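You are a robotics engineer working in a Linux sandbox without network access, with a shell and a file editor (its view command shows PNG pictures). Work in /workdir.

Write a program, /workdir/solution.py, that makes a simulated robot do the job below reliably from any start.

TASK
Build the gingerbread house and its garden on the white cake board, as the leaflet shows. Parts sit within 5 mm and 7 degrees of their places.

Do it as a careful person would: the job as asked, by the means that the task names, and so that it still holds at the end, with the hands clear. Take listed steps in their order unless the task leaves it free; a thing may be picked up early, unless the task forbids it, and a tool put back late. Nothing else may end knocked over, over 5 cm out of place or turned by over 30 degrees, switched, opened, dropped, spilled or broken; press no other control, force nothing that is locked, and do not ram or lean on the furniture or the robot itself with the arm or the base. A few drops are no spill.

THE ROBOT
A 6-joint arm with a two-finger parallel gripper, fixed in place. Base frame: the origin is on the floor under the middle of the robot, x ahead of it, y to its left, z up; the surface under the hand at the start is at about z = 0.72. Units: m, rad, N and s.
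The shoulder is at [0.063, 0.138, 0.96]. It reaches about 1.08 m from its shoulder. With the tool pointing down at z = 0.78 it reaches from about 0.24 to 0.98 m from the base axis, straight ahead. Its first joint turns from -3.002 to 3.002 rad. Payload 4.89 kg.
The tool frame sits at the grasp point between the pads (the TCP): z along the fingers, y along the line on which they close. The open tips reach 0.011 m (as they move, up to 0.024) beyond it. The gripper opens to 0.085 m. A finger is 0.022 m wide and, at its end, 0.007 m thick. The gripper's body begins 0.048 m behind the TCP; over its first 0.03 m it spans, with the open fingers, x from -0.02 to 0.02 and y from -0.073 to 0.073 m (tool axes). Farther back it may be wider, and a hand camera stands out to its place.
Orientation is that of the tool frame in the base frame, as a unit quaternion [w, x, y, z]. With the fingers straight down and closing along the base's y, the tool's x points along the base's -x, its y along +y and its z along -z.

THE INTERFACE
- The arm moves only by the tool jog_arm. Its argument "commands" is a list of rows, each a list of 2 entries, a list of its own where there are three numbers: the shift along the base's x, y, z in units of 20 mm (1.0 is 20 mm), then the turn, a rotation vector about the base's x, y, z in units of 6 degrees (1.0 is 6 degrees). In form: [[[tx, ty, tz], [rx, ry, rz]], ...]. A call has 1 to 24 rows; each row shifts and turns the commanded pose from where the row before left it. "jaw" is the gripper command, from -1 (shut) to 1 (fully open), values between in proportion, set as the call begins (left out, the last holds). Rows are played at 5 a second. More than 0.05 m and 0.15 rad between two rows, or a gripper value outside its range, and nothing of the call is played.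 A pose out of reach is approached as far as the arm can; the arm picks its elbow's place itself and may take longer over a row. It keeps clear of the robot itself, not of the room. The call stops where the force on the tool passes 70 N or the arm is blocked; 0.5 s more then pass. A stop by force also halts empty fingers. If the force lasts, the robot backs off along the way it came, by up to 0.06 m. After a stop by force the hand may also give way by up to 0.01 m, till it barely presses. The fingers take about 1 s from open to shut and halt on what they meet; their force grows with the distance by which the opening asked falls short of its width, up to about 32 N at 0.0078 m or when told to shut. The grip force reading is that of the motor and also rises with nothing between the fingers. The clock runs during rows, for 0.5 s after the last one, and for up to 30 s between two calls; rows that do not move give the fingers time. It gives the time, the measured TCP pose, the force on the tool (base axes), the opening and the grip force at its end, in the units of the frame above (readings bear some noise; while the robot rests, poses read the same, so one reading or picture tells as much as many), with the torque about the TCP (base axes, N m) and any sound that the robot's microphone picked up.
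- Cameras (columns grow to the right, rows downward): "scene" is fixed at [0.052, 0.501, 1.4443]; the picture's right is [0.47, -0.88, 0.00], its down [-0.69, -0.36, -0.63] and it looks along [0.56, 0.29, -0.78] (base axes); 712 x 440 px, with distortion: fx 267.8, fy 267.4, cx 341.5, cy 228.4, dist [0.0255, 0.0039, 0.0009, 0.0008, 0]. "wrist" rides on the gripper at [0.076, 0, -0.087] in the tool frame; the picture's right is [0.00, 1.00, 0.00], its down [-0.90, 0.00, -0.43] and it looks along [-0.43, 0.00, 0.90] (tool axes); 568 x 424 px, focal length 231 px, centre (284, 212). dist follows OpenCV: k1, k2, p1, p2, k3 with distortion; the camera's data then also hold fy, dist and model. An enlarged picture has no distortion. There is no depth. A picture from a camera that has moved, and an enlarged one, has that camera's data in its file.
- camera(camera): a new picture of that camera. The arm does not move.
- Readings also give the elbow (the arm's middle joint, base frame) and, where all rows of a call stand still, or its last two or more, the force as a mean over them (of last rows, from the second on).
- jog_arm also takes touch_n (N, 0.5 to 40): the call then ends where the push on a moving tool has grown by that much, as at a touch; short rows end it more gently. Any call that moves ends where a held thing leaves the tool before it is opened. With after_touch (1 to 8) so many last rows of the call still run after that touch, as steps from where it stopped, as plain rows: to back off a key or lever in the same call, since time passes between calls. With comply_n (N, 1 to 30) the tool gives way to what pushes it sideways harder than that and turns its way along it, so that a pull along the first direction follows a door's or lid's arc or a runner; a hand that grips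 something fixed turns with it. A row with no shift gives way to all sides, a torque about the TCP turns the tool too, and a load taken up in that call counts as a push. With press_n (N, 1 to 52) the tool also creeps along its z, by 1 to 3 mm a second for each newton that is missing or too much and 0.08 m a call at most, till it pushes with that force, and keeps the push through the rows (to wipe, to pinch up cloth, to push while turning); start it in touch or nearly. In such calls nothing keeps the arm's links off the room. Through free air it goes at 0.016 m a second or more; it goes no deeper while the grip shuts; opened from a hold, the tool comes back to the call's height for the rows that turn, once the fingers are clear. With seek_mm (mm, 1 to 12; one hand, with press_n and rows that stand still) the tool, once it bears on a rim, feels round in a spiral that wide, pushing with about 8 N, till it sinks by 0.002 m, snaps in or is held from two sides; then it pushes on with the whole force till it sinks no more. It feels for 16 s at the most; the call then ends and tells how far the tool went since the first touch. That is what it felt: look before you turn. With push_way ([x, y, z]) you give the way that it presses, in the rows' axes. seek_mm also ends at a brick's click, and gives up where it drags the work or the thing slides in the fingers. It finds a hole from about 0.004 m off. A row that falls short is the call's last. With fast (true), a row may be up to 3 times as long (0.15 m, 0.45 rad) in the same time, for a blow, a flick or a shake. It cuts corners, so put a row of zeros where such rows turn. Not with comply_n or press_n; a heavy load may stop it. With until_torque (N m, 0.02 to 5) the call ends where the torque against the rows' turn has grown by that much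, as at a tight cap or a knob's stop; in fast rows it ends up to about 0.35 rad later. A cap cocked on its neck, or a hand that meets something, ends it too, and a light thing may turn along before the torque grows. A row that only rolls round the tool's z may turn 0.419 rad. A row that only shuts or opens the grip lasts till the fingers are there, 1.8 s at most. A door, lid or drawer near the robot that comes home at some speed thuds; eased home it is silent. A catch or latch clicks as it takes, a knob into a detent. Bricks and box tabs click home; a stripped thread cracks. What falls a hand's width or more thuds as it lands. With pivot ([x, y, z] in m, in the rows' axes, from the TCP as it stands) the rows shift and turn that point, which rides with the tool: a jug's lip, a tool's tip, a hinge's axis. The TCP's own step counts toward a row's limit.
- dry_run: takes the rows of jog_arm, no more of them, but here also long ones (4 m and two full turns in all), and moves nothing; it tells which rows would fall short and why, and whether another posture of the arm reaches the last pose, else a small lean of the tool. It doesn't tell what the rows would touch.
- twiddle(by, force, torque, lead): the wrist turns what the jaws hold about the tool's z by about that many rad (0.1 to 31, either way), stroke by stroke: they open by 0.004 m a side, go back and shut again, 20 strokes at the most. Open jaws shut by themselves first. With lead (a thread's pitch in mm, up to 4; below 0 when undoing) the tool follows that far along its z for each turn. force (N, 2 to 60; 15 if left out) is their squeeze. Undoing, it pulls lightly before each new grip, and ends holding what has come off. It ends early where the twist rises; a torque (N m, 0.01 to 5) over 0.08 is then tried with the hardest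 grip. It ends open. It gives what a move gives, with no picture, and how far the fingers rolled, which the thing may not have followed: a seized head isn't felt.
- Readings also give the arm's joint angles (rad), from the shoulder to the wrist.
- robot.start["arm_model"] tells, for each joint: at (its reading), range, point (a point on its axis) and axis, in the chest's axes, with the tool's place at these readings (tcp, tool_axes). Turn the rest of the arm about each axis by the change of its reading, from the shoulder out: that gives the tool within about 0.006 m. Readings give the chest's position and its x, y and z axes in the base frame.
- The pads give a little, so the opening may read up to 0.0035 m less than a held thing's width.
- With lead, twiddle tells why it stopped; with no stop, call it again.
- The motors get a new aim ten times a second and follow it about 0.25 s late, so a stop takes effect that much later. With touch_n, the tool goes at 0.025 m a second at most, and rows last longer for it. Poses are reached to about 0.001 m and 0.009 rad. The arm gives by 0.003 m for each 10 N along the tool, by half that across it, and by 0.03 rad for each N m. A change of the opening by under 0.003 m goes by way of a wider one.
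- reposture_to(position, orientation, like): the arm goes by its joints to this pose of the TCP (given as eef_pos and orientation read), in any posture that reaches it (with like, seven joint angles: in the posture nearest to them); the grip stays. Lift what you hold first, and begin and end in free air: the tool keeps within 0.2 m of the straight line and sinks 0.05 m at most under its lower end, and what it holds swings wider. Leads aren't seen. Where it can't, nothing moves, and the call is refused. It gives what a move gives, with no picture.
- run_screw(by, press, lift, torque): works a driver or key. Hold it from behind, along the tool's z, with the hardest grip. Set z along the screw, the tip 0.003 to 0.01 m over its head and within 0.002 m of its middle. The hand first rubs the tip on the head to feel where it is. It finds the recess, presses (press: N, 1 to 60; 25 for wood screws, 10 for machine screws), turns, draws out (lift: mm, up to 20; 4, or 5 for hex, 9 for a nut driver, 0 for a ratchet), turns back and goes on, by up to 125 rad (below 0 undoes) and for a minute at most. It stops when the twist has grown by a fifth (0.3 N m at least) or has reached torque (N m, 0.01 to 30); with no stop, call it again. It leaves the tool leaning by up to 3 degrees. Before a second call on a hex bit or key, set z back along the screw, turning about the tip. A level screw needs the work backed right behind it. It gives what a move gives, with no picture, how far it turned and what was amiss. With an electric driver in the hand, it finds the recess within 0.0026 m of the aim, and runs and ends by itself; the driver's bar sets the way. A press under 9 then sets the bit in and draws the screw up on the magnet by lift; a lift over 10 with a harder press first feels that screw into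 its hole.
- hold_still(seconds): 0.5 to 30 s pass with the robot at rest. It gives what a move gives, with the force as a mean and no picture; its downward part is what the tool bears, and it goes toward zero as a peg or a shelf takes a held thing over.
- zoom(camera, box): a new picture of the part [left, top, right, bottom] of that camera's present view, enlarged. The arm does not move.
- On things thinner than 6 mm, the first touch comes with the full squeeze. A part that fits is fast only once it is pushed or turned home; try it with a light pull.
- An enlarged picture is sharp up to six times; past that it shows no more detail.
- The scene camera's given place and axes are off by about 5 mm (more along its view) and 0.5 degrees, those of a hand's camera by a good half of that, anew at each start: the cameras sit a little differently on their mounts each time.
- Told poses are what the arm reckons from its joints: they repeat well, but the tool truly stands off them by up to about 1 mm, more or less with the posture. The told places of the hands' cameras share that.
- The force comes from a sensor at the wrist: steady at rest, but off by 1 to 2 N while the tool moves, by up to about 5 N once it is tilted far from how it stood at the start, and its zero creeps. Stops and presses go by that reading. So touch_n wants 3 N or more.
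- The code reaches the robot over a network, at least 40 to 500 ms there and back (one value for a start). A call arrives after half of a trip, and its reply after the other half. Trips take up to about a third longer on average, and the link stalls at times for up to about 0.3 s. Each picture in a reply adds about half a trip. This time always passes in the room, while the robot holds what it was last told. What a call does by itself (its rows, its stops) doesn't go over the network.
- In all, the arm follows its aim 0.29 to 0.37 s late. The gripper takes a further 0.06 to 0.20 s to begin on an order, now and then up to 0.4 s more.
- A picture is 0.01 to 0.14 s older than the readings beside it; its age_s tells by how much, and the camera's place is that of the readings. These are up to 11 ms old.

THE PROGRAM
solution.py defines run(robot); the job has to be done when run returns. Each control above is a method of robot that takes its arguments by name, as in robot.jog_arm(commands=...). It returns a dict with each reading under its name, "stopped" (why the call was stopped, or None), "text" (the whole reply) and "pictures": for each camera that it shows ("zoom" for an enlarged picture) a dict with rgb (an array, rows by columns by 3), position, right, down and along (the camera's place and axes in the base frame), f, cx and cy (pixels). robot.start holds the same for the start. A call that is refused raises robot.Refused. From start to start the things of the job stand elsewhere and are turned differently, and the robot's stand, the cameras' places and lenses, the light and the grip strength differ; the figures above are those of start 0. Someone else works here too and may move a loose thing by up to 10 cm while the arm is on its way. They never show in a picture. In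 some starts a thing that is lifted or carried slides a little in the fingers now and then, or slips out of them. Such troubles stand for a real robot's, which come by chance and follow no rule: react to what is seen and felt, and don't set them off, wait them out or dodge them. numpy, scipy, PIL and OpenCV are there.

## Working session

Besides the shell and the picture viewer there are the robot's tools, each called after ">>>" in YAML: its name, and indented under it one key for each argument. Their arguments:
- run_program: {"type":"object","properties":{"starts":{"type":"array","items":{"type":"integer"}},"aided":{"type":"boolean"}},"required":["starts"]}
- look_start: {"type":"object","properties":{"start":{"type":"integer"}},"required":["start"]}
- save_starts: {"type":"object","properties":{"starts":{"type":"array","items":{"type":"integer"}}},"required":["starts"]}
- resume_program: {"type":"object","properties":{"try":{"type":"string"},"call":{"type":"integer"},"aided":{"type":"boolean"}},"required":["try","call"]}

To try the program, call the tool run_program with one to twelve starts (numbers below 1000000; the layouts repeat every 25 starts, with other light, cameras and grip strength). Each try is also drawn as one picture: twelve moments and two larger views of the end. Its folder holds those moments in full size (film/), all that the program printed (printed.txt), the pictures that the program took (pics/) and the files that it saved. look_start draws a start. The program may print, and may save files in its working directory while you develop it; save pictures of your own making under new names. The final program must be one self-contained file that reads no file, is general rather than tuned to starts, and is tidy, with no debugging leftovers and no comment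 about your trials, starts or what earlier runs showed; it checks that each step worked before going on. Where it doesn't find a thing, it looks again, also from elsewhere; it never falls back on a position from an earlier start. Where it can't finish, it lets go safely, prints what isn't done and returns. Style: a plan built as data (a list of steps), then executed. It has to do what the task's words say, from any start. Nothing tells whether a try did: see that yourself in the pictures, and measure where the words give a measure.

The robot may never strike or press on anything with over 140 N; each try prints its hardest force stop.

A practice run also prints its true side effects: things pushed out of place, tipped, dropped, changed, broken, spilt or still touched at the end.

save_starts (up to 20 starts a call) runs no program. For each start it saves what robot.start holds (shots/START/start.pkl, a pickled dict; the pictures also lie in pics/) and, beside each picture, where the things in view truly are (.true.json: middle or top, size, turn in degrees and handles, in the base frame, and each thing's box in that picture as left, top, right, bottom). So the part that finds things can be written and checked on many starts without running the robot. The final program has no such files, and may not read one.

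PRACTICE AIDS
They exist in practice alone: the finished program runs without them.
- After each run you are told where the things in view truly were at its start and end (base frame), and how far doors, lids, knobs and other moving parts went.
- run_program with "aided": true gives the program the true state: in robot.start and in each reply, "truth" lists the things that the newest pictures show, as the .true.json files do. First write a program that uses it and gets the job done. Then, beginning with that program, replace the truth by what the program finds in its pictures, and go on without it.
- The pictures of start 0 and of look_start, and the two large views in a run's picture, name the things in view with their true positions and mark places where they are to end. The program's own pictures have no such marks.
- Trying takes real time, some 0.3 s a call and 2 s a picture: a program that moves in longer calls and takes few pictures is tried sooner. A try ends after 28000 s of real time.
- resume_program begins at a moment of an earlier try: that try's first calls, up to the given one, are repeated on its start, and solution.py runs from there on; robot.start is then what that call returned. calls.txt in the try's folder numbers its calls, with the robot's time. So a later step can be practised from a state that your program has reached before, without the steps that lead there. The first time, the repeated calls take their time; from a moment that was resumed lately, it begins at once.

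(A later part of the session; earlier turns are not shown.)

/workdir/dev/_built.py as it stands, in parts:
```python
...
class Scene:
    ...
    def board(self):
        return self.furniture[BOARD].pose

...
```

>>> run_program:
  starts: [714,704,726,727,728,730,733,735,743,744,745,746]

```text
start 714: the program ran to its end; ended at 1193 s after 580 calls; force stops 0; side effects: none; picture: runs/037_start714/film.png
truly, at the start (base frame, m): slotted cake board middle [0.471, 0.471, 0.729], turned -41.0 degrees; gingerbread gable middle [0.233, 0.724, 0.781], turned -43.0 degrees; gingerbread wall middle [0.172, 0.679, 0.759], turned -43.0 degrees; gingerbread roof middle [0.583, 0.263, 0.738], turned 148.0 degrees; gingerbread fence middle [0.131, 0.628, 0.751], turned -43.0 degrees; tree biscuit foot middle [0.335, 0.629, 0.762], turned -43.0 degrees; tree biscuit tip middle [0.657, 0.358, 0.766], turned -44.0 degrees; pink lollipop middle [0.682, 0.178, 0.736], turned -171.0 degrees; gingerbread gable middle [0.284, 0.779, 0.781], turned -43.0 degrees; gingerbread wall middle [0.259, 0.597, 0.759], turned -43.0 degrees; gingerbread roof middle [0.73, 0.042, 0.735], turned -170.0 degrees; gingerbread fence middle [0.211, 0.553, 0.751], turned -43.0 degrees; tree biscuit foot middle [0.386, 0.683, 0.762], turned -43.0 degrees; tree biscuit tip middle [0.716, 0.301, 0.766], turned -44.0 degrees; pink lollipop middle [0.607, 0.098, 0.736], turned -123.0 degrees; gingerbread chimney middle [1.041, 0.235, 0.741], turned 44.0 degrees
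truly, at the end (base frame, m): slotted cake board middle [0.471, 0.471, 0.729], turned -41.0 degrees; gingerbread gable middle [0.522, 0.53, 0.777], turned 139.0 degrees; gingerbread wall middle [0.53, 0.467, 0.755], turned 49.0 degrees; gingerbread roof middle [0.468, 0.522, 0.813], turned -41.0 degrees; gingerbread fence middle [0.475, 0.346, 0.747], turned 139.0 degrees; tree biscuit foot middle [0.372, 0.519, 0.759], turned 139.0 degrees; tree biscuit tip middle [0.372, 0.519, 0.776], turned 49.0 degrees; pink lollipop middle [0.605, 0.455, 0.761], turned 128.0 degrees; gingerbread gable middle [0.466, 0.466, 0.777], turned 139.0 degrees; gingerbread wall middle [0.459, 0.529, 0.755], turned -131.0 degrees; gingerbread roof middle [0.521, 0.475, 0.813], turned 139.0 degrees; gingerbread fence middle [0.347, 0.458, 0.747], turned 139.0 degrees; tree biscuit foot middle [0.531, 0.38, 0.759], turned 139.0 degrees; tree biscuit tip middle [0.532, 0.38, 0.776], turned 49.0 degrees; pink lollipop middle [0.435, 0.604, 0.761], turned 129.0 degrees; gingerbread chimney middle [0.495, 0.499, 0.848], turned 139.0 degrees
The house and its garden are built.

start 704: the program ran to its end; ended at 1354 s after 581 calls; force stops 0; side effects: none; picture: runs/037_start704/film.png
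truly, at the start (base frame, m): slotted cake board middle [0.537, 0.53, 0.729], turned -45.0 degrees; gingerbread gable middle [0.311, 0.787, 0.781], turned -49.0 degrees; gingerbread wall middle [0.246, 0.748, 0.759], turned -49.0 degrees; gingerbread roof middle [0.682, 0.356, 0.738], turned 153.0 degrees; gingerbread fence middle [0.201, 0.701, 0.751], turned -49.0 degrees; tree biscuit foot middle [0.403, 0.682, 0.762], turned -49.0 degrees; tree biscuit tip middle [0.742, 0.445, 0.766], turned -45.0 degrees; pink lollipop middle [0.746, 0.149, 0.732], turned 30.0 degrees; gingerbread gable middle [0.368, 0.836, 0.781], turned -49.0 degrees; gingerbread wall middle [0.325, 0.657, 0.759], turned -49.0 degrees; gingerbread roof middle [0.855, 0.197, 0.736], turned -138.0 degrees; gingerbread fence middle [0.273, 0.618, 0.751], turned -49.0 degrees; tree biscuit foot middle [0.46, 0.731, 0.762], turned -49.0 degrees; tree biscuit tip middle [0.8, 0.387, 0.766], turned -45.0 degrees; pink lollipop middle [0.728, 0.066, 0.727], turned 58.0 degrees; gingerbread chimney middle [0.977, 0.319, 0.741], turned -47.0 degrees
truly, at the end (base frame, m): slotted cake board middle [0.537, 0.53, 0.729], turned -45.0 degrees; gingerbread gable middle [0.593, 0.585, 0.777], turned 135.0 degrees; gingerbread wall middle [0.595, 0.522, 0.755], turned 45.0 degrees; gingerbread roof middle [0.537, 0.58, 0.813], turned -45.0 degrees; gingerbread fence middle [0.533, 0.405, 0.747], turned 135.0 degrees; tree biscuit foot middle [0.442, 0.584, 0.759], turned -45.0 degrees; tree biscuit tip middle [0.442, 0.584, 0.776], turned 45.0 degrees; pink lollipop middle [0.669, 0.506, 0.761], turned 124.0 degrees; gingerbread gable middle [0.532, 0.524, 0.777], turned 135.0 degrees; gingerbread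 wall middle [0.529, 0.588, 0.755], turned -135.0 degrees; gingerbread roof middle [0.587, 0.529, 0.813], turned 135.0 degrees; gingerbread fence middle [0.412, 0.525, 0.747], turned 135.0 degrees; tree biscuit foot middle [0.591, 0.434, 0.759], turned 135.0 degrees; tree biscuit tip middle [0.591, 0.434, 0.776], turned 45.0 degrees; pink lollipop middle [0.512, 0.662, 0.761], turned 161.0 degrees; gingerbread chimney middle [0.563, 0.556, 0.848], turned -45.0 degrees
The house and its garden are built.

start 726: the program ran to its end; ended at 1441 s after 585 calls; force stops 0; side effects: none; picture: runs/037_start726/film.png
truly, at the start (base frame, m): slotted cake board middle [0.431, 0.495, 0.729], turned -45.0 degrees; gingerbread gable middle [0.203, 0.748, 0.781], turned -46.0 degrees; gingerbread wall middle [0.14, 0.706, 0.759], turned -46.0 degrees; gingerbread roof middle [0.571, 0.317, 0.738], turned -60.0 degrees; gingerbread fence middle [0.096, 0.658, 0.751], turned -46.0 degrees; tree biscuit foot middle [0.3, 0.647, 0.762], turned -46.0 degrees; tree biscuit tip middle [0.636, 0.41, 0.766], turned -45.0 degrees; pink lollipop middle [0.567, 0.053, 0.72], turned 152.0 degrees; gingerbread gable middle [0.257, 0.8, 0.781], turned -46.0 degrees; gingerbread wall middle [0.222, 0.619, 0.759], turned -46.0 degrees; gingerbread roof middle [0.799, 0.161, 0.734], turned 22.0 degrees; gingerbread fence middle [0.172, 0.578, 0.751], turned -46.0 degrees; tree biscuit foot middle [0.354, 0.699, 0.762], turned -46.0 degrees; tree biscuit tip middle [0.694, 0.352, 0.766], turned -45.0 degrees; pink lollipop middle [0.825, 0.276, 0.727], turned -23.0 degrees; gingerbread chimney middle [0.742, 0.034, 0.741], turned -16.0 degrees
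truly, at the end (base frame, m): slotted cake board middle [0.431, 0.495, 0.729], turned -45.0 degrees; gingerbread gable middle [0.486, 0.551, 0.777], turned 135.0 degrees; gingerbread roof middle [0.431, 0.545, 0.813], turned -45.0 degrees; gingerbread fence middle [0.426, 0.37, 0.747], turned 135.0 degrees; tree biscuit foot middle [0.335, 0.548, 0.759], turned -45.0 degrees; tree biscuit tip middle [0.336, 0.549, 0.776], turned 45.0 degrees; pink lollipop middle [0.404, 0.626, 0.761], turned 161.0 degrees; gingerbread gable middle [0.424, 0.488, 0.778], turned 135.0 degrees; gingerbread wall middle [0.423, 0.553, 0.755], turned -135.0 degrees; gingerbread roof middle [0.481, 0.495, 0.813], turned -45.0 degrees; gingerbread fence middle [0.306, 0.49, 0.747], turned -45.0 degrees; tree biscuit foot middle [0.485, 0.399, 0.759], turned 135.0 degrees; tree biscuit tip middle [0.485, 0.398, 0.776], turned 45.0 degrees; pink lollipop middle [0.563, 0.468, 0.761], turned 90.0 degrees; gingerbread chimney middle [0.456, 0.52, 0.848], turned -45.0 degrees; red gumdrop middle [0.38, 0.475, 0.743], turned -18.0 degrees
The house and its garden are built.

start 727: the program ran to its end; ended at 1778 s after 778 calls; force stops 0; side effects: none; picture: runs/037_start727/film.png
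truly, at the start (base frame, m): slotted cake board middle [0.405, 0.479, 0.729], turned -50.0 degrees; gingerbread gable middle [0.146, 0.732, 0.781], turned -39.0 degrees; gingerbread wall middle [0.089, 0.682, 0.759], turned -39.0 degrees; gingerbread roof middle [0.551, 0.269, 0.738], turned -45.0 degrees; gingerbread fence middle [0.052, 0.628, 0.751], turned -39.0 degrees; tree biscuit foot middle [0.255, 0.644, 0.762], turned -39.0 degrees; tree biscuit tip middle [0.601, 0.375, 0.766], turned -45.0 degrees; pink lollipop middle [0.539, 0.082, 0.732], turned -160.0 degrees; gingerbread gable middle [0.193, 0.79, 0.781], turned -39.0 degrees; gingerbread wall middle [0.183, 0.606, 0.759], turned -39.0 degrees; gingerbread roof middle [0.771, 0.324, 0.735], turned -100.0 degrees; gingerbread fence middle [0.138, 0.559, 0.751], turned -39.0 degrees; tree biscuit foot middle [0.302, 0.703, 0.762], turned -39.0 degrees; tree biscuit tip middle [0.659, 0.317, 0.766], turned -45.0 degrees; pink lollipop middle [0.695, 0.408, 0.727], turned -22.0 degrees; gingerbread chimney middle [0.749, 0.08, 0.741], turned -45.0 degrees
truly, at the end (base frame, m): slotted cake board middle [0.405, 0.479, 0.729], turned -50.0 degrees; gingerbread gable middle [0.465, 0.529, 0.777], turned -50.0 degrees; gingerbread roof middle [0.409, 0.528, 0.813], turned 130.0 degrees; gingerbread fence middle [0.391, 0.355, 0.747], turned 130.0 degrees; tree biscuit foot middle [0.314, 0.54, 0.759], turned -50.0 degrees; tree biscuit tip middle [0.314, 0.54, 0.776], turned 40.0 degrees; pink lollipop middle [0.392, 0.612, 0.761], turned 120.0 degrees; gingerbread gable middle [0.398, 0.472, 0.778], turned -50.0 degrees; gingerbread wall middle [0.401, 0.537, 0.755], turned -140.0 degrees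; gingerbread roof middle [0.455, 0.474, 0.813], turned 130.0 degrees; gingerbread fence middle [0.28, 0.484, 0.747], turned -50.0 degrees; tree biscuit foot middle [0.451, 0.379, 0.759], turned 130.0 degrees; tree biscuit tip middle [0.451, 0.379, 0.776], turned 40.0 degrees; pink lollipop middle [0.534, 0.442, 0.761], turned 121.0 degrees; gingerbread chimney middle [0.432, 0.502, 0.848], turned 130.0 degrees; red gumdrop middle [0.353, 0.463, 0.743], turned -22.0 degrees
The house and its garden are built.

start 728: the program ran to its end; ended at 1743 s after 836 calls; force stops 0; side effects: none; picture: runs/037_start728/film.png
truly, at the start (base frame, m): slotted cake board middle [0.537, 0.53, 0.729], turned -45.0 degrees; gingerbread gable middle [0.317, 0.79, 0.781], turned -48.0 degrees; gingerbread wall middle [0.252, 0.75, 0.759], turned -48.0 degrees; gingerbread roof middle [0.602, 0.281, 0.738], turned 25.0 degrees; gingerbread fence middle [0.207, 0.703, 0.751], turned -48.0 degrees; tree biscuit foot middle [0.41, 0.686, 0.762], turned -48.0 degrees; tree biscuit tip middle [0.742, 0.445, 0.766], turned -45.0 degrees; pink lollipop middle [0.729, 0.235, 0.736], turned 48.0 degrees; gingerbread gable middle [0.373, 0.84, 0.781], turned -48.0 degrees; gingerbread wall middle [0.332, 0.66, 0.759], turned -48.0 degrees; gingerbread roof middle [1.052, 0.345, 0.729], turned 27.0 degrees; gingerbread fence middle [0.28, 0.621, 0.751], turned -48.0 degrees; tree biscuit foot middle [0.466, 0.736, 0.762], turned -48.0 degrees; tree biscuit tip middle [0.8, 0.387, 0.766], turned -45.0 degrees; pink lollipop middle [0.829, 0.444, 0.731], turned 118.0 degrees; gingerbread chimney middle [0.912, 0.137, 0.741], turned -61.0 degrees
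truly, at the end (base frame, m): slotted cake board middle [0.537, 0.53, 0.729], turned -45.0 degrees; gingerbread gable middle [0.593, 0.586, 0.777], turned 135.0 degrees; gingerbread wall middle [0.596, 0.522, 0.755], turned 45.0 degrees; gingerbread roof middle [0.538, 0.581, 0.813], turned 135.0 degrees; gingerbread fence middle [0.532, 0.406, 0.747], turned 135.0 degrees; tree biscuit foot middle [0.442, 0.584, 0.759], turned -45.0 degrees; tree biscuit tip middle [0.442, 0.584, 0.776], turned 45.0 degrees; pink lollipop middle [0.511, 0.665, 0.761], turned 147.0 degrees; gingerbread gable middle [0.53, 0.523, 0.778], turned 135.0 degrees; gingerbread wall middle [0.529, 0.588, 0.755], turned -135.0 degrees; gingerbread roof middle [0.588, 0.531, 0.813], turned -45.0 degrees; gingerbread fence middle [0.412, 0.526, 0.747], turned 135.0 degrees; tree biscuit foot middle [0.591, 0.434, 0.759], turned 135.0 degrees; tree biscuit tip middle [0.591, 0.434, 0.776], turned 45.0 degrees; pink lollipop middle [0.672, 0.505, 0.761], turned 144.0 degrees; gingerbread chimney middle [0.563, 0.556, 0.848], turned -45.0 degrees
The house and its garden are built.

start 730: the program ran to its end; ended at 1371 s after 693 calls; force stops 0; side effects: none; picture: runs/037_start730/film.png
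truly, at the start (base frame, m): slotted cake board middle [0.46, 0.392, 0.729], turned -47.0 degrees; gingerbread gable middle [0.225, 0.648, 0.781], turned -47.0 degrees; gingerbread wall middle [0.161, 0.606, 0.759], turned -47.0 degrees; gingerbread roof middle [0.654, 0.166, 0.738], turned -36.0 degrees; gingerbread fence middle [0.117, 0.558, 0.751], turned -47.0 degrees; tree biscuit foot middle [0.32, 0.545, 0.762], turned -47.0 degrees; tree biscuit tip middle [0.655, 0.307, 0.766], turned -45.0 degrees; pink lollipop middle [0.512, 0.167, 0.736], turned -83.0 degrees; gingerbread gable middle [0.279, 0.699, 0.781], turned -47.0 degrees; gingerbread wall middle [0.243, 0.518, 0.759], turned -47.0 degrees; gingerbread roof middle [0.926, 0.101, 0.729], turned 123.0 degrees; gingerbread fence middle [0.192, 0.478, 0.751], turned -47.0 degrees; tree biscuit foot middle [0.375, 0.596, 0.762], turned -47.0 degrees; tree biscuit tip middle [0.713, 0.249, 0.766], turned -45.0 degrees; pink lollipop middle [0.688, 0.077, 0.736], turned 70.0 degrees; gingerbread chimney middle [0.4, 0.213, 0.741], turned 102.0 degrees
truly, at the end (base frame, m): slotted cake board middle [0.46, 0.392, 0.729], turned -47.0 degrees; gingerbread gable middle [0.517, 0.446, 0.777], turned 133.0 degrees; gingerbread wall middle [0.518, 0.382, 0.755], turned 43.0 degrees; gingerbread roof middle [0.462, 0.443, 0.813], turned 133.0 degrees; gingerbread fence middle [0.451, 0.268, 0.747], turned 133.0 degrees; tree biscuit foot middle [0.365, 0.449, 0.759], turned 133.0 degrees; tree biscuit tip middle [0.366, 0.449, 0.776], turned 43.0 degrees; pink lollipop middle [0.439, 0.526, 0.761], turned 143.0 degrees; gingerbread gable middle [0.453, 0.386, 0.778], turned 133.0 degrees; gingerbread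 wall middle [0.454, 0.451, 0.755], turned -137.0 degrees; gingerbread roof middle [0.511, 0.392, 0.813], turned 133.0 degrees; gingerbread fence middle [0.335, 0.391, 0.747], turned 133.0 degrees; tree biscuit foot middle [0.511, 0.294, 0.759], turned 133.0 degrees; tree biscuit tip middle [0.511, 0.294, 0.776], turned 43.0 degrees; pink lollipop middle [0.589, 0.362, 0.761], turned 142.0 degrees; gingerbread chimney middle [0.486, 0.417, 0.848], turned 133.0 degrees
The house and its garden are built.

start 733: the program ran to its end; ended at 1455 s after 594 calls; force stops 0; side effects: none; picture: runs/037_start733/film.png
truly, at the start (base frame, m): slotted cake board middle [0.508, 0.597, 0.729], turned -47.0 degrees; gingerbread gable middle [0.265, 0.835, 0.781], turned -44.0 degrees; gingerbread wall middle [0.204, 0.79, 0.759], turned -44.0 degrees; gingerbread roof middle [0.61, 0.368, 0.738], turned 138.0 degrees; gingerbread fence middle [0.162, 0.739, 0.751], turned -44.0 degrees; tree biscuit foot middle [0.366, 0.738, 0.762], turned -44.0 degrees; tree biscuit tip middle [0.707, 0.481, 0.766], turned -45.0 degrees; pink lollipop middle [0.919, 0.4, 0.727], turned -55.0 degrees; gingerbread gable middle [0.317, 0.889, 0.781], turned -44.0 degrees; gingerbread wall middle [0.29, 0.707, 0.759], turned -44.0 degrees; gingerbread roof middle [0.758, 0.304, 0.738], turned 63.0 degrees; gingerbread fence middle [0.242, 0.663, 0.751], turned -44.0 degrees; tree biscuit foot middle [0.418, 0.792, 0.762], turned -44.0 degrees; tree biscuit tip middle [0.765, 0.423, 0.766], turned -45.0 degrees; pink lollipop middle [0.863, 0.26, 0.727], turned 40.0 degrees; gingerbread chimney middle [0.859, 0.427, 0.731], turned -42.0 degrees
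truly, at the end (base frame, m): slotted cake board middle [0.508, 0.597, 0.729], turned -47.0 degrees; gingerbread gable middle [0.566, 0.65, 0.777], turned 133.0 degrees; gingerbread roof middle [0.51, 0.646, 0.813], turned -47.0 degrees; gingerbread fence middle [0.498, 0.473, 0.747], turned 133.0 degrees; tree biscuit foot middle [0.414, 0.655, 0.759], turned -47.0 degrees; tree biscuit tip middle [0.414, 0.655, 0.776], turned 43.0 degrees; pink lollipop middle [0.642, 0.567, 0.761], turned 124.0 degrees; gingerbread gable middle [0.501, 0.59, 0.778], turned 133.0 degrees; gingerbread wall middle [0.502, 0.655, 0.755], turned -137.0 degrees; gingerbread roof middle [0.558, 0.595, 0.813], turned -47.0 degrees; gingerbread fence middle [0.383, 0.597, 0.747], turned -47.0 degrees; tree biscuit foot middle [0.558, 0.499, 0.759], turned 133.0 degrees; tree biscuit tip middle [0.558, 0.499, 0.776], turned 43.0 degrees; pink lollipop middle [0.487, 0.73, 0.761], turned 123.0 degrees; gingerbread chimney middle [0.535, 0.621, 0.848], turned -47.0 degrees; red gumdrop middle [0.456, 0.579, 0.743], turned 175.0 degrees
The house and its garden are built.

start 735: the program ran to its end; ended at 1700 s after 860 calls; force stops 0; side effects: none; picture: runs/037_start735/film.png
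truly, at the start (base frame, m): slotted cake board middle [0.452, 0.358, 0.729], turned -46.0 degrees; gingerbread gable middle [0.233, 0.634, 0.781], turned -48.0 degrees; gingerbread wall middle [0.168, 0.594, 0.759], turned -48.0 degrees; gingerbread roof middle [0.738, 0.112, 0.738], turned -99.0 degrees; gingerbread fence middle [0.123, 0.547, 0.751], turned -48.0 degrees; tree biscuit foot middle [0.326, 0.53, 0.762], turned -48.0 degrees; tree biscuit tip middle [0.672, 0.304, 0.766], turned -45.0 degrees; pink lollipop middle [0.526, 0.085, 0.732], turned 105.0 degrees; gingerbread gable middle [0.289, 0.684, 0.781], turned -48.0 degrees; gingerbread wall middle [0.248, 0.504, 0.759], turned -48.0 degrees; gingerbread roof middle [0.716, -0.058, 0.729], turned 44.0 degrees; gingerbread fence middle [0.196, 0.465, 0.751], turned -48.0 degrees; tree biscuit foot middle [0.382, 0.58, 0.762], turned -48.0 degrees; tree biscuit tip middle [0.73, 0.246, 0.766], turned -45.0 degrees; pink lollipop middle [0.871, 0.201, 0.727], turned 161.0 degrees; gingerbread chimney middle [0.808, 0.034, 0.741], turned 74.0 degrees
truly, at the end (base frame, m): slotted cake board middle [0.452, 0.358, 0.729], turned -46.0 degrees; gingerbread gable middle [0.509, 0.412, 0.777], turned 134.0 degrees; gingerbread wall middle [0.51, 0.348, 0.755], turned 44.0 degrees; gingerbread roof middle [0.502, 0.357, 0.813], turned 134.0 degrees; gingerbread fence middle [0.444, 0.232, 0.747], turned 133.0 degrees; tree biscuit foot middle [0.357, 0.413, 0.759], turned 134.0 degrees; tree biscuit tip middle [0.357, 0.413, 0.776], turned 44.0 degrees; pink lollipop middle [0.428, 0.491, 0.761], turned 118.0 degrees; gingerbread gable middle [0.445, 0.351, 0.778], turned 134.0 degrees; gingerbread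 wall middle [0.445, 0.415, 0.755], turned -136.0 degrees; gingerbread roof middle [0.453, 0.408, 0.813], turned 134.0 degrees; gingerbread fence middle [0.327, 0.355, 0.747], turned 134.0 degrees; tree biscuit foot middle [0.504, 0.26, 0.759], turned 134.0 degrees; tree biscuit tip middle [0.503, 0.26, 0.776], turned 44.0 degrees; pink lollipop middle [0.581, 0.328, 0.761], turned 160.0 degrees; gingerbread chimney middle [0.479, 0.383, 0.848], turned -46.0 degrees
The house and its garden are built.

start 743: the program ran to its end; ended at 1265 s after 586 calls; force stops 0; side effects: none; picture: runs/037_start743/film.png
truly, at the start (base frame, m): slotted cake board middle [0.453, 0.441, 0.729], turned 29.0 degrees; gingerbread gable middle [0.24, 0.719, 0.781], turned -47.0 degrees; gingerbread wall middle [0.176, 0.678, 0.759], turned -47.0 degrees; gingerbread roof middle [0.636, 0.253, 0.738], turned -125.0 degrees; gingerbread fence middle [0.133, 0.629, 0.751], turned -47.0 degrees; tree biscuit foot middle [0.336, 0.617, 0.762], turned -47.0 degrees; tree biscuit tip middle [0.672, 0.375, 0.766], turned -45.0 degrees; pink lollipop middle [0.664, 0.016, 0.727], turned -5.0 degrees; gingerbread gable middle [0.295, 0.771, 0.781], turned -47.0 degrees; gingerbread wall middle [0.259, 0.59, 0.759], turned -47.0 degrees; gingerbread roof middle [0.76, 0.175, 0.738], turned 127.0 degrees; gingerbread fence middle [0.208, 0.549, 0.751], turned -47.0 degrees; tree biscuit foot middle [0.391, 0.669, 0.762], turned -47.0 degrees; tree biscuit tip middle [0.73, 0.317, 0.766], turned -45.0 degrees; pink lollipop middle [0.872, 0.182, 0.727], turned 19.0 degrees; gingerbread chimney middle [0.5, 0.148, 0.731], turned 142.0 degrees
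truly, at the end (base frame, m): slotted cake board middle [0.453, 0.441, 0.729], turned 30.0 degrees; gingerbread gable middle [0.414, 0.51, 0.778], turned -150.0 degrees; gingerbread wall middle [0.477, 0.494, 0.755], turned 120.0 degrees; gingerbread roof middle [0.405, 0.454, 0.813], turned -150.0 degrees; gingerbread fence middle [0.573, 0.402, 0.747], turned -151.0 degrees; tree biscuit foot middle [0.376, 0.362, 0.759], turned -151.0 degrees; tree biscuit tip middle [0.376, 0.362, 0.776], turned 119.0 degrees; pink lollipop middle [0.319, 0.453, 0.761], turned 86.0 degrees; gingerbread gable middle [0.458, 0.431, 0.778], turned -150.0 degrees; gingerbread wall middle [0.396, 0.448, 0.755], turned -61.0 degrees; gingerbread roof middle [0.467, 0.488, 0.813], turned -150.0 degrees; gingerbread fence middle [0.425, 0.318, 0.747], turned -150.0 degrees; tree biscuit foot middle [0.561, 0.467, 0.759], turned -151.0 degrees; tree biscuit tip middle [0.561, 0.467, 0.776], turned 119.0 degrees; pink lollipop middle [0.515, 0.561, 0.761], turned 66.0 degrees; gingerbread chimney middle [0.436, 0.47, 0.848], turned 30.0 degrees
The house and its garden are built.

start 744: the program ran to its end; ended at 2107 s after 958 calls; force stops 0; side effects: none; picture: runs/037_start744/film.png
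truly, at the start (base frame, m): slotted cake board middle [0.43, 0.351, 0.729], turned -130.0 degrees; gingerbread gable middle [0.208, 0.613, 0.781], turned -44.0 degrees; gingerbread wall middle [0.146, 0.569, 0.759], turned -44.0 degrees; gingerbread roof middle [0.549, 0.18, 0.738], turned -32.0 degrees; gingerbread fence middle [0.104, 0.519, 0.751], turned -44.0 degrees; tree biscuit foot middle [0.308, 0.516, 0.762], turned -44.0 degrees; tree biscuit tip middle [0.636, 0.269, 0.766], turned -45.0 degrees; pink lollipop middle [0.808, 0.177, 0.732], turned -69.0 degrees; gingerbread gable middle [0.26, 0.667, 0.781], turned -44.0 degrees; gingerbread wall middle [0.232, 0.485, 0.759], turned -44.0 degrees; gingerbread roof middle [0.742, 0.064, 0.738], turned -137.0 degrees; gingerbread fence middle [0.183, 0.442, 0.751], turned -44.0 degrees; tree biscuit foot middle [0.36, 0.569, 0.762], turned -44.0 degrees; tree biscuit tip middle [0.694, 0.211, 0.766], turned -45.0 degrees; pink lollipop middle [0.585, 0.078, 0.736], turned -112.0 degrees; gingerbread chimney middle [0.723, 0.271, 0.741], turned -92.0 degrees
truly, at the end (base frame, m): slotted cake board middle [0.43, 0.351, 0.729], turned -130.0 degrees; gingerbread gable middle [0.492, 0.299, 0.778], turned -130.0 degrees; gingerbread wall middle [0.427, 0.292, 0.755], turned -40.0 degrees; gingerbread roof middle [0.48, 0.356, 0.813], turned 50.0 degrees; gingerbread fence middle [0.306, 0.345, 0.747], turned -130.0 degrees; tree biscuit foot middle [0.476, 0.451, 0.759], turned -130.0 degrees; tree biscuit tip middle [0.476, 0.451, 0.776], turned -40.0 degrees; pink lollipop middle [0.415, 0.216, 0.761], turned -11.0 degrees; gingerbread gable middle [0.423, 0.358, 0.778], turned -130.0 degrees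; gingerbread wall middle [0.488, 0.364, 0.755], turned 140.0 degrees; gingerbread roof middle [0.435, 0.3, 0.813], turned 50.0 degrees; gingerbread fence middle [0.415, 0.475, 0.747], turned -130.0 degrees; tree biscuit foot middle [0.339, 0.289, 0.759], turned -130.0 degrees; tree biscuit tip middle [0.339, 0.29, 0.776], turned -40.0 degrees; pink lollipop middle [0.563, 0.387, 0.761], turned 60.0 degrees; gingerbread chimney middle [0.458, 0.328, 0.848], turned -130.0 degrees
The house and its garden are built.

start 745: the program ran to its end; ended at 1542 s after 705 calls; force stops 0; side effects: none; picture: runs/037_start745/film.png
truly, at the start (base frame, m): slotted cake board middle [0.434, 0.463, 0.729], turned 48.0 degrees; gingerbread gable middle [0.193, 0.747, 0.781], turned -45.0 degrees; gingerbread wall middle [0.131, 0.704, 0.759], turned -45.0 degrees; gingerbread roof middle [0.581, 0.322, 0.738], turned -59.0 degrees; gingerbread fence middle [0.088, 0.654, 0.751], turned -45.0 degrees; tree biscuit foot middle [0.292, 0.648, 0.762], turned -45.0 degrees; tree biscuit tip middle [0.636, 0.41, 0.766], turned -45.0 degrees; pink lollipop middle [0.772, 0.405, 0.727], turned -148.0 degrees; gingerbread gable middle [0.246, 0.8, 0.781], turned -45.0 degrees; gingerbread wall middle [0.216, 0.619, 0.759], turned -45.0 degrees; gingerbread roof middle [0.808, 0.136, 0.729], turned -46.0 degrees; gingerbread fence middle [0.166, 0.576, 0.751], turned -45.0 degrees; tree biscuit foot middle [0.345, 0.701, 0.762], turned -45.0 degrees; tree biscuit tip middle [0.694, 0.352, 0.766], turned -45.0 degrees; pink lollipop middle [0.818, 0.248, 0.727], turned 141.0 degrees; gingerbread chimney middle [0.491, 0.183, 0.741], turned 127.0 degrees
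truly, at the end (base frame, m): slotted cake board middle [0.434, 0.463, 0.729], turned 48.0 degrees; gingerbread gable middle [0.376, 0.515, 0.777], turned -132.0 degrees; gingerbread wall middle [0.44, 0.521, 0.755], turned 138.0 degrees; gingerbread roof middle [0.385, 0.46, 0.813], turned -132.0 degrees; gingerbread fence middle [0.559, 0.464, 0.747], turned -132.0 degrees; tree biscuit foot middle [0.385, 0.364, 0.759], turned -132.0 degrees; tree biscuit tip middle [0.385, 0.364, 0.776], turned -42.0 degrees; pink lollipop middle [0.456, 0.596, 0.761], turned -123.0 degrees; gingerbread gable middle [0.44, 0.458, 0.777], turned -132.0 degrees; gingerbread wall middle [0.376, 0.452, 0.755], turned -42.0 degrees; gingerbread roof middle [0.432, 0.512, 0.813], turned 48.0 degrees; gingerbread fence middle [0.445, 0.338, 0.747], turned -132.0 degrees; tree biscuit foot middle [0.527, 0.521, 0.759], turned -132.0 degrees; tree biscuit tip middle [0.528, 0.521, 0.776], turned -42.0 degrees; pink lollipop middle [0.304, 0.43, 0.761], turned 106.0 degrees; gingerbread chimney middle [0.408, 0.486, 0.848], turned -132.0 degrees
The house and its garden are built.

start 746: the program ran to its end; ended at 1169 s after 581 calls; force stops 0; side effects: none; picture: runs/037_start746/film.png
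truly, at the start (base frame, m): slotted cake board middle [0.553, 0.461, 0.729], turned -40.0 degrees; gingerbread gable middle [0.294, 0.73, 0.781], turned -42.0 degrees; gingerbread wall middle [0.234, 0.683, 0.759], turned -42.0 degrees; gingerbread roof middle [0.716, 0.301, 0.738], turned -128.0 degrees; gingerbread fence middle [0.194, 0.632, 0.751], turned -42.0 degrees; tree biscuit foot middle [0.398, 0.636, 0.762], turned -42.0 degrees; tree biscuit tip middle [0.752, 0.364, 0.766], turned -45.0 degrees; pink lollipop middle [0.727, -0.032, 0.722], turned 158.0 degrees; gingerbread gable middle [0.345, 0.786, 0.781], turned -42.0 degrees; gingerbread wall middle [0.323, 0.603, 0.759], turned -42.0 degrees; gingerbread roof middle [0.909, 0.118, 0.734], turned 82.0 degrees; gingerbread fence middle [0.276, 0.558, 0.751], turned -42.0 degrees; tree biscuit foot middle [0.448, 0.692, 0.762], turned -42.0 degrees; tree biscuit tip middle [0.809, 0.305, 0.766], turned -45.0 degrees; pink lollipop middle [0.657, 0.14, 0.736], turned 50.0 degrees; gingerbread chimney middle [0.858, 0.336, 0.741], turned 85.0 degrees
truly, at the end (base frame, m): slotted cake board middle [0.553, 0.461, 0.729], turned -40.0 degrees; gingerbread gable middle [0.604, 0.521, 0.777], turned 140.0 degrees; gingerbread wall middle [0.611, 0.457, 0.755], turned 50.0 degrees; gingerbread roof middle [0.548, 0.509, 0.813], turned -40.0 degrees; gingerbread fence middle [0.559, 0.336, 0.747], turned 140.0 degrees; tree biscuit foot middle [0.453, 0.506, 0.759], turned 140.0 degrees; tree biscuit tip middle [0.453, 0.506, 0.776], turned 50.0 degrees; pink lollipop middle [0.69, 0.446, 0.761], turned 131.0 degrees; gingerbread gable middle [0.547, 0.453, 0.778], turned 140.0 degrees; gingerbread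 wall middle [0.539, 0.518, 0.755], turned -130.0 degrees; gingerbread roof middle [0.603, 0.465, 0.813], turned 140.0 degrees; gingerbread fence middle [0.429, 0.445, 0.747], turned 140.0 degrees; tree biscuit foot middle [0.615, 0.369, 0.759], turned 140.0 degrees; tree biscuit tip middle [0.616, 0.369, 0.776], turned 50.0 degrees; pink lollipop middle [0.518, 0.592, 0.761], turned 119.0 degrees; gingerbread chimney middle [0.576, 0.487, 0.848], turned -40.0 degrees
The house and its garden are built.
```

```bash
cd /workdir && ls runs | tail -14 && ls runs/037_start744 && cat dev/ends.py && python3 dev/ends.py 037; for d in runs/037_*; do echo "== $d"; cat $d/printed.txt | head -20; done
```

```text
036_start717
036_start722
037_start704
037_start714
037_start726
037_start727
037_start728
037_start730
037_start733
037_start735
037_start743
037_start744
037_start745
037_start746
calls.txt
film
film.png
pics
printed.txt
solution.py
import sys,glob,os,numpy as np,cv2
pre=sys.argv[1]; runs=sorted(glob.glob(f'/workdir/runs/{pre}_start*'))
for g in range(0,len(runs),6):
    tiles=[]
    for r in runs[g:g+6]:
        ps=sorted(glob.glob(r+'/pics/*zoom*.png')+glob.glob(r+'/pics/*wrist*.png'),key=lambda p:int(os.path.basename(p).split('_')[0]))[-2:]
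        ims=[]
        for p in ps:
            im=cv2.imread(p); im=np.clip(im*(200/np.percentile(im,97)),0,255).astype(np.uint8)
            im=cv2.resize(im,(500,373),interpolation=cv2.INTER_AREA); cv2.putText(im,r.split('start')[-1],(5,20),0,0.7,(0,255,255),2); ims.append(im)
        tiles.append(np.hstack(ims))
    while len(tiles)%2: tiles.append(tiles[0]*0)
    cv2.imwrite(f'/workdir/pics/ends{g//6}.png',np.vstack([np.hstack(tiles[i:i+2]) for i in range(0,len(tiles),2)]))
== runs/037_start704
The house and its garden are built.
== runs/037_start714
The house and its garden are built.
== runs/037_start726
The house and its garden are built.
== runs/037_start727
The house and its garden are built.
== runs/037_start728
The house and its garden are built.
== runs/037_start730
The house and its garden are built.
== runs/037_start733
The house and its garden are built.
== runs/037_start735
The house and its garden are built.
== runs/037_start743
The house and its garden are built.
== runs/037_start744
The house and its garden are built.
== runs/037_start745
The house and its garden are built.
== runs/037_start746
The house and its garden are built.
```

```bash
cd /workdir && cat src/b_plan.py
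```

```text
# ---------------------------------------------------------------- the plan

@dataclass(eq=False)
class Step:
    name: str
    shape: Shape
    place: np.ndarray       # the part's pose on the cake board, or on the part that it slides over
    socket: float = 0.0     # how far it sinks into a slot, hole or well
    needs: tuple = ()       # the steps whose parts it rests on or covers
    over: str = None        # the step whose part it slides over


def seat(name, shape, x, y, socket, yaw=0):
    return Step(name, shape, shift(x * MM, y * MM, -socket * MM) @ turn(0, 0, yaw * DEG), socket * MM)


def roof(name, side):
    place = shift(0, 35 * MM, RIDGE * MM) @ turn(0, side * PITCH, 0) @ shift(side * 37.5 * MM, 0, 0)
    return Step(name, ROOF, place, needs=("back gable", "front gable", "left wall", "right wall"))


def tree_tip(name, foot):
    return Step(name, TIP, shift(0, 0, SLOT_DEEP * MM) @ turn(0, 0, np.pi / 2), 23 * MM, (foot,), foot)


PLAN = [
    seat("back gable", GABLE, 0, 78, SLOT_DEEP),
    seat("front gable", GABLE, 0, -8, SLOT_DEEP),
    seat("left wall", WALL, -47, 35, SLOT_DEEP, 90),
    seat("right wall", WALL, 47, 35, SLOT_DEEP, 90),
    roof("left roof", -1),
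    roof("right roof", 1),
    Step("chimney", CHIMNEY, shift(0, 35 * MM, 88 * MM), needs=("left roof", "right roof")),
    seat("left lollipop", LOLLIPOP, -112, 75, HOLE_DEEP),
    seat("right lollipop", LOLLIPOP, 112, 75, HOLE_DEEP),
    seat("left tree foot", FOOT, -106, -30, SLOT_DEEP),
    seat("right tree foot", FOOT, 106, -30, SLOT_DEEP),
    tree_tip("left tree tip", "left tree foot"),
    tree_tip("right tree tip", "right tree foot"),
    seat("red gumdrop", GUMDROPS["red"], -22, -50, WELL_DEEP),
    seat("yellow gumdrop", GUMDROPS["yellow"], 22, -50, WELL_DEEP),
    seat("orange gumdrop", GUMDROPS["orange"], -22, -88, WELL_DEEP),
    seat("purple gumdrop", GUMDROPS["purple"], 22, -88, WELL_DEEP),
    seat("left fence", FENCE, -85, -92, SLOT_DEEP),
    seat("right fence", FENCE, 85, -92, SLOT_DEEP),
]


def nearest_spin(shape, goal, pose):
    """The goal, spun to the likeness of it that is nearest to a pose."""
    if shape.round:
        return frame(swing(pose[:3, 2], goal[:3, 2])[:3, :3] @ pose[:3, :3], goal[:3, 3])
    return min((goal @ spin for spin in spins(shape)), key=lambda spun: np.linalg.norm(offset(spun, pose)[3:]))


def error_of(shape, pose, goal):
    """How far a part's middle is from where it would be at the goal, and by what angle it is turned."""
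    goal = nearest_spin(shape, goal, pose)
    distance = np.linalg.norm(carry(pose, shape.middle) - carry(goal, shape.middle))
    return distance, np.linalg.norm(offset(goal, pose)[3:])


def sits_right(shape, pose, goal):
    """Biscuits have to be home, as other parts rest on them; a lollipop leans in its hole."""
    distance, angle = error_of(shape, pose, goal)
    most_mm, most_degrees = (2.7, 3.2) if shape.flat else (6, 8) if shape is LOLLIPOP else (3.8, 6)
    return distance < most_mm * MM and angle < most_degrees * DEG
```

```bash
cd /workdir && cat > dev/num037.py <<'E'
import numpy as np
# start: board(x,y,yaw), gableA, gableB, roofA, roofB, chimney, lollies, fences, feet, tips
D={
714:((.471,.471,-41),(.522,.53),(.466,.466),(.468,.522),(.521,.475),(.495,.499),[(.605,.455),(.435,.604)],[(.475,.346),(.347,.458)],[(.372,.519),(.531,.38)]),
704:((.537,.53,-45),(.593,.585),(.532,.524),(.537,.58),(.587,.529),(.563,.556),[(.669,.506),(.512,.662)],[(.533,.405),(.412,.525)],[(.442,.584),(.591,.434)]),
726:((.431,.495,-45),(.486,.551),(.424,.488),(.431,.545),(.481,.495),(.456,.52),[(.404,.626),(.563,.468)],[(.426,.37),(.306,.49)],[(.335,.548),(.485,.399)]),
727:((.405,.479,-50),(.465,.529),(.398,.472),(.409,.528),(.455,.474),(.432,.502),[(.392,.612),(.534,.442)],[(.391,.355),(.28,.484)],[(.314,.54),(.451,.379)]),
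728:((.537,.53,-45),(.593,.586),(.53,.523),(.538,.581),(.588,.531),(.563,.556),[(.511,.665),(.672,.505)],[(.532,.406),(.412,.526)],[(.442,.584),(.591,.434)]),
730:((.46,.392,-47),(.517,.446),(.453,.386),(.462,.443),(.511,.392),(.486,.417),[(.439,.526),(.589,.362)],[(.451,.268),(.335,.391)],[(.365,.449),(.511,.294)]),
733:((.508,.597,-47),(.566,.65),(.501,.59),(.51,.646),(.558,.595),(.535,.621),[(.642,.567),(.487,.73)],[(.498,.473),(.383,.597)],[(.414,.655),(.558,.499)]),
735:((.452,.358,-46),(.509,.412),(.445,.351),(.502,.357),(.453,.408),(.479,.383),[(.428,.491),(.581,.328)],[(.444,.232),(.327,.355)],[(.357,.413),(.504,.26)]),
743:((.453,.441,29.5),(.414,.51),(.458,.431),(.405,.454),(.467,.488),(.436,.47),[(.319,.453),(.515,.561)],[(.573,.402),(.425,.318)],[(.376,.362),(.561,.467)]),
744:((.43,.351,-130),(.492,.299),(.423,.358),(.48,.356),(.435,.3),(.458,.328),[(.415,.216),(.563,.387)],[(.306,.345),(.415,.475)],[(.476,.451),(.339,.289)]),
745:((.434,.463,48),(.376,.515),(.44,.458),(.385,.46),(.432,.512),(.408,.486),[(.456,.596),(.304,.43)],[(.559,.464),(.445,.338)],[(.385,.364),(.527,.521)]),
746:((.553,.461,-40),(.604,.521),(.547,.453),(.548,.509),(.603,.465),(.576,.487),[(.69,.446),(.518,.592)],[(.559,.336),(.429,.445)],[(.453,.506),(.615,.369)]),
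}
for s,(b,ga,gb,ra,rb,ch,lo,fe,ft) in D.items():
    a=np.radians(b[2]); R=np.array([[np.cos(a),np.sin(a)],[-np.sin(a),np.cos(a)]])
    f=lambda p:R@(np.array(p)-b[:2])*1000
    e=lambda ps,g:max(np.hypot(abs(f(p)[0])-g[0],f(p)[1]-g[1]) for p in ps)
    print(s,'gables %.1f %.1f'%(e([ga],(0,78)),e([gb],(0,-8))),'roof %.1f'%e([ra,rb],(35.4,35)),'chim %.1f'%e([ch],(0,35)),'lolli %.1f'%e(lo,(112,75)),'fence %.1f'%e(fe,(85,-92)),'foot %.1f'%e(ft,(106,-30)))
E
python3 dev/num037.py
```

```text
714 gables 0.2 1.1 roof 1.6 chim 1.9 lolli 3.0 fence 0.8 foot 1.3
704 gables 0.9 0.7 roof 0.8 chim 1.8 lolli 2.2 fence 1.0 foot 1.2
726 gables 0.9 1.9 roof 0.4 chim 0.4 lolli 1.5 fence 0.2 foot 0.8
727 gables 0.3 2.1 roof 0.6 chim 0.5 lolli 1.8 fence 1.9 foot 1.0
728 gables 1.2 1.9 roof 1.8 chim 1.8 lolli 3.0 fence 1.2 foot 1.2
730 gables 0.8 1.3 roof 2.4 chim 1.2 lolli 2.4 fence 1.0 foot 0.8
733 gables 1.0 1.9 roof 0.9 chim 1.4 lolli 2.9 fence 1.1 foot 1.0
735 gables 0.9 1.9 roof 0.5 chim 1.9 lolli 3.2 fence 1.3 foot 0.9
743 gables 1.3 3.2 roof 1.0 chim 1.5 lolli 1.9 fence 1.3 foot 1.0
744 gables 2.9 2.1 roof 1.7 chim 1.3 lolli 3.9 fence 1.1 foot 1.0
745 gables 0.2 0.4 roof 0.8 chim 0.4 lolli 2.8 fence 0.7 foot 0.7
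746 gables 0.9 2.1 roof 1.6 chim 1.0 lolli 3.0 fence 0.3 foot 0.9
```

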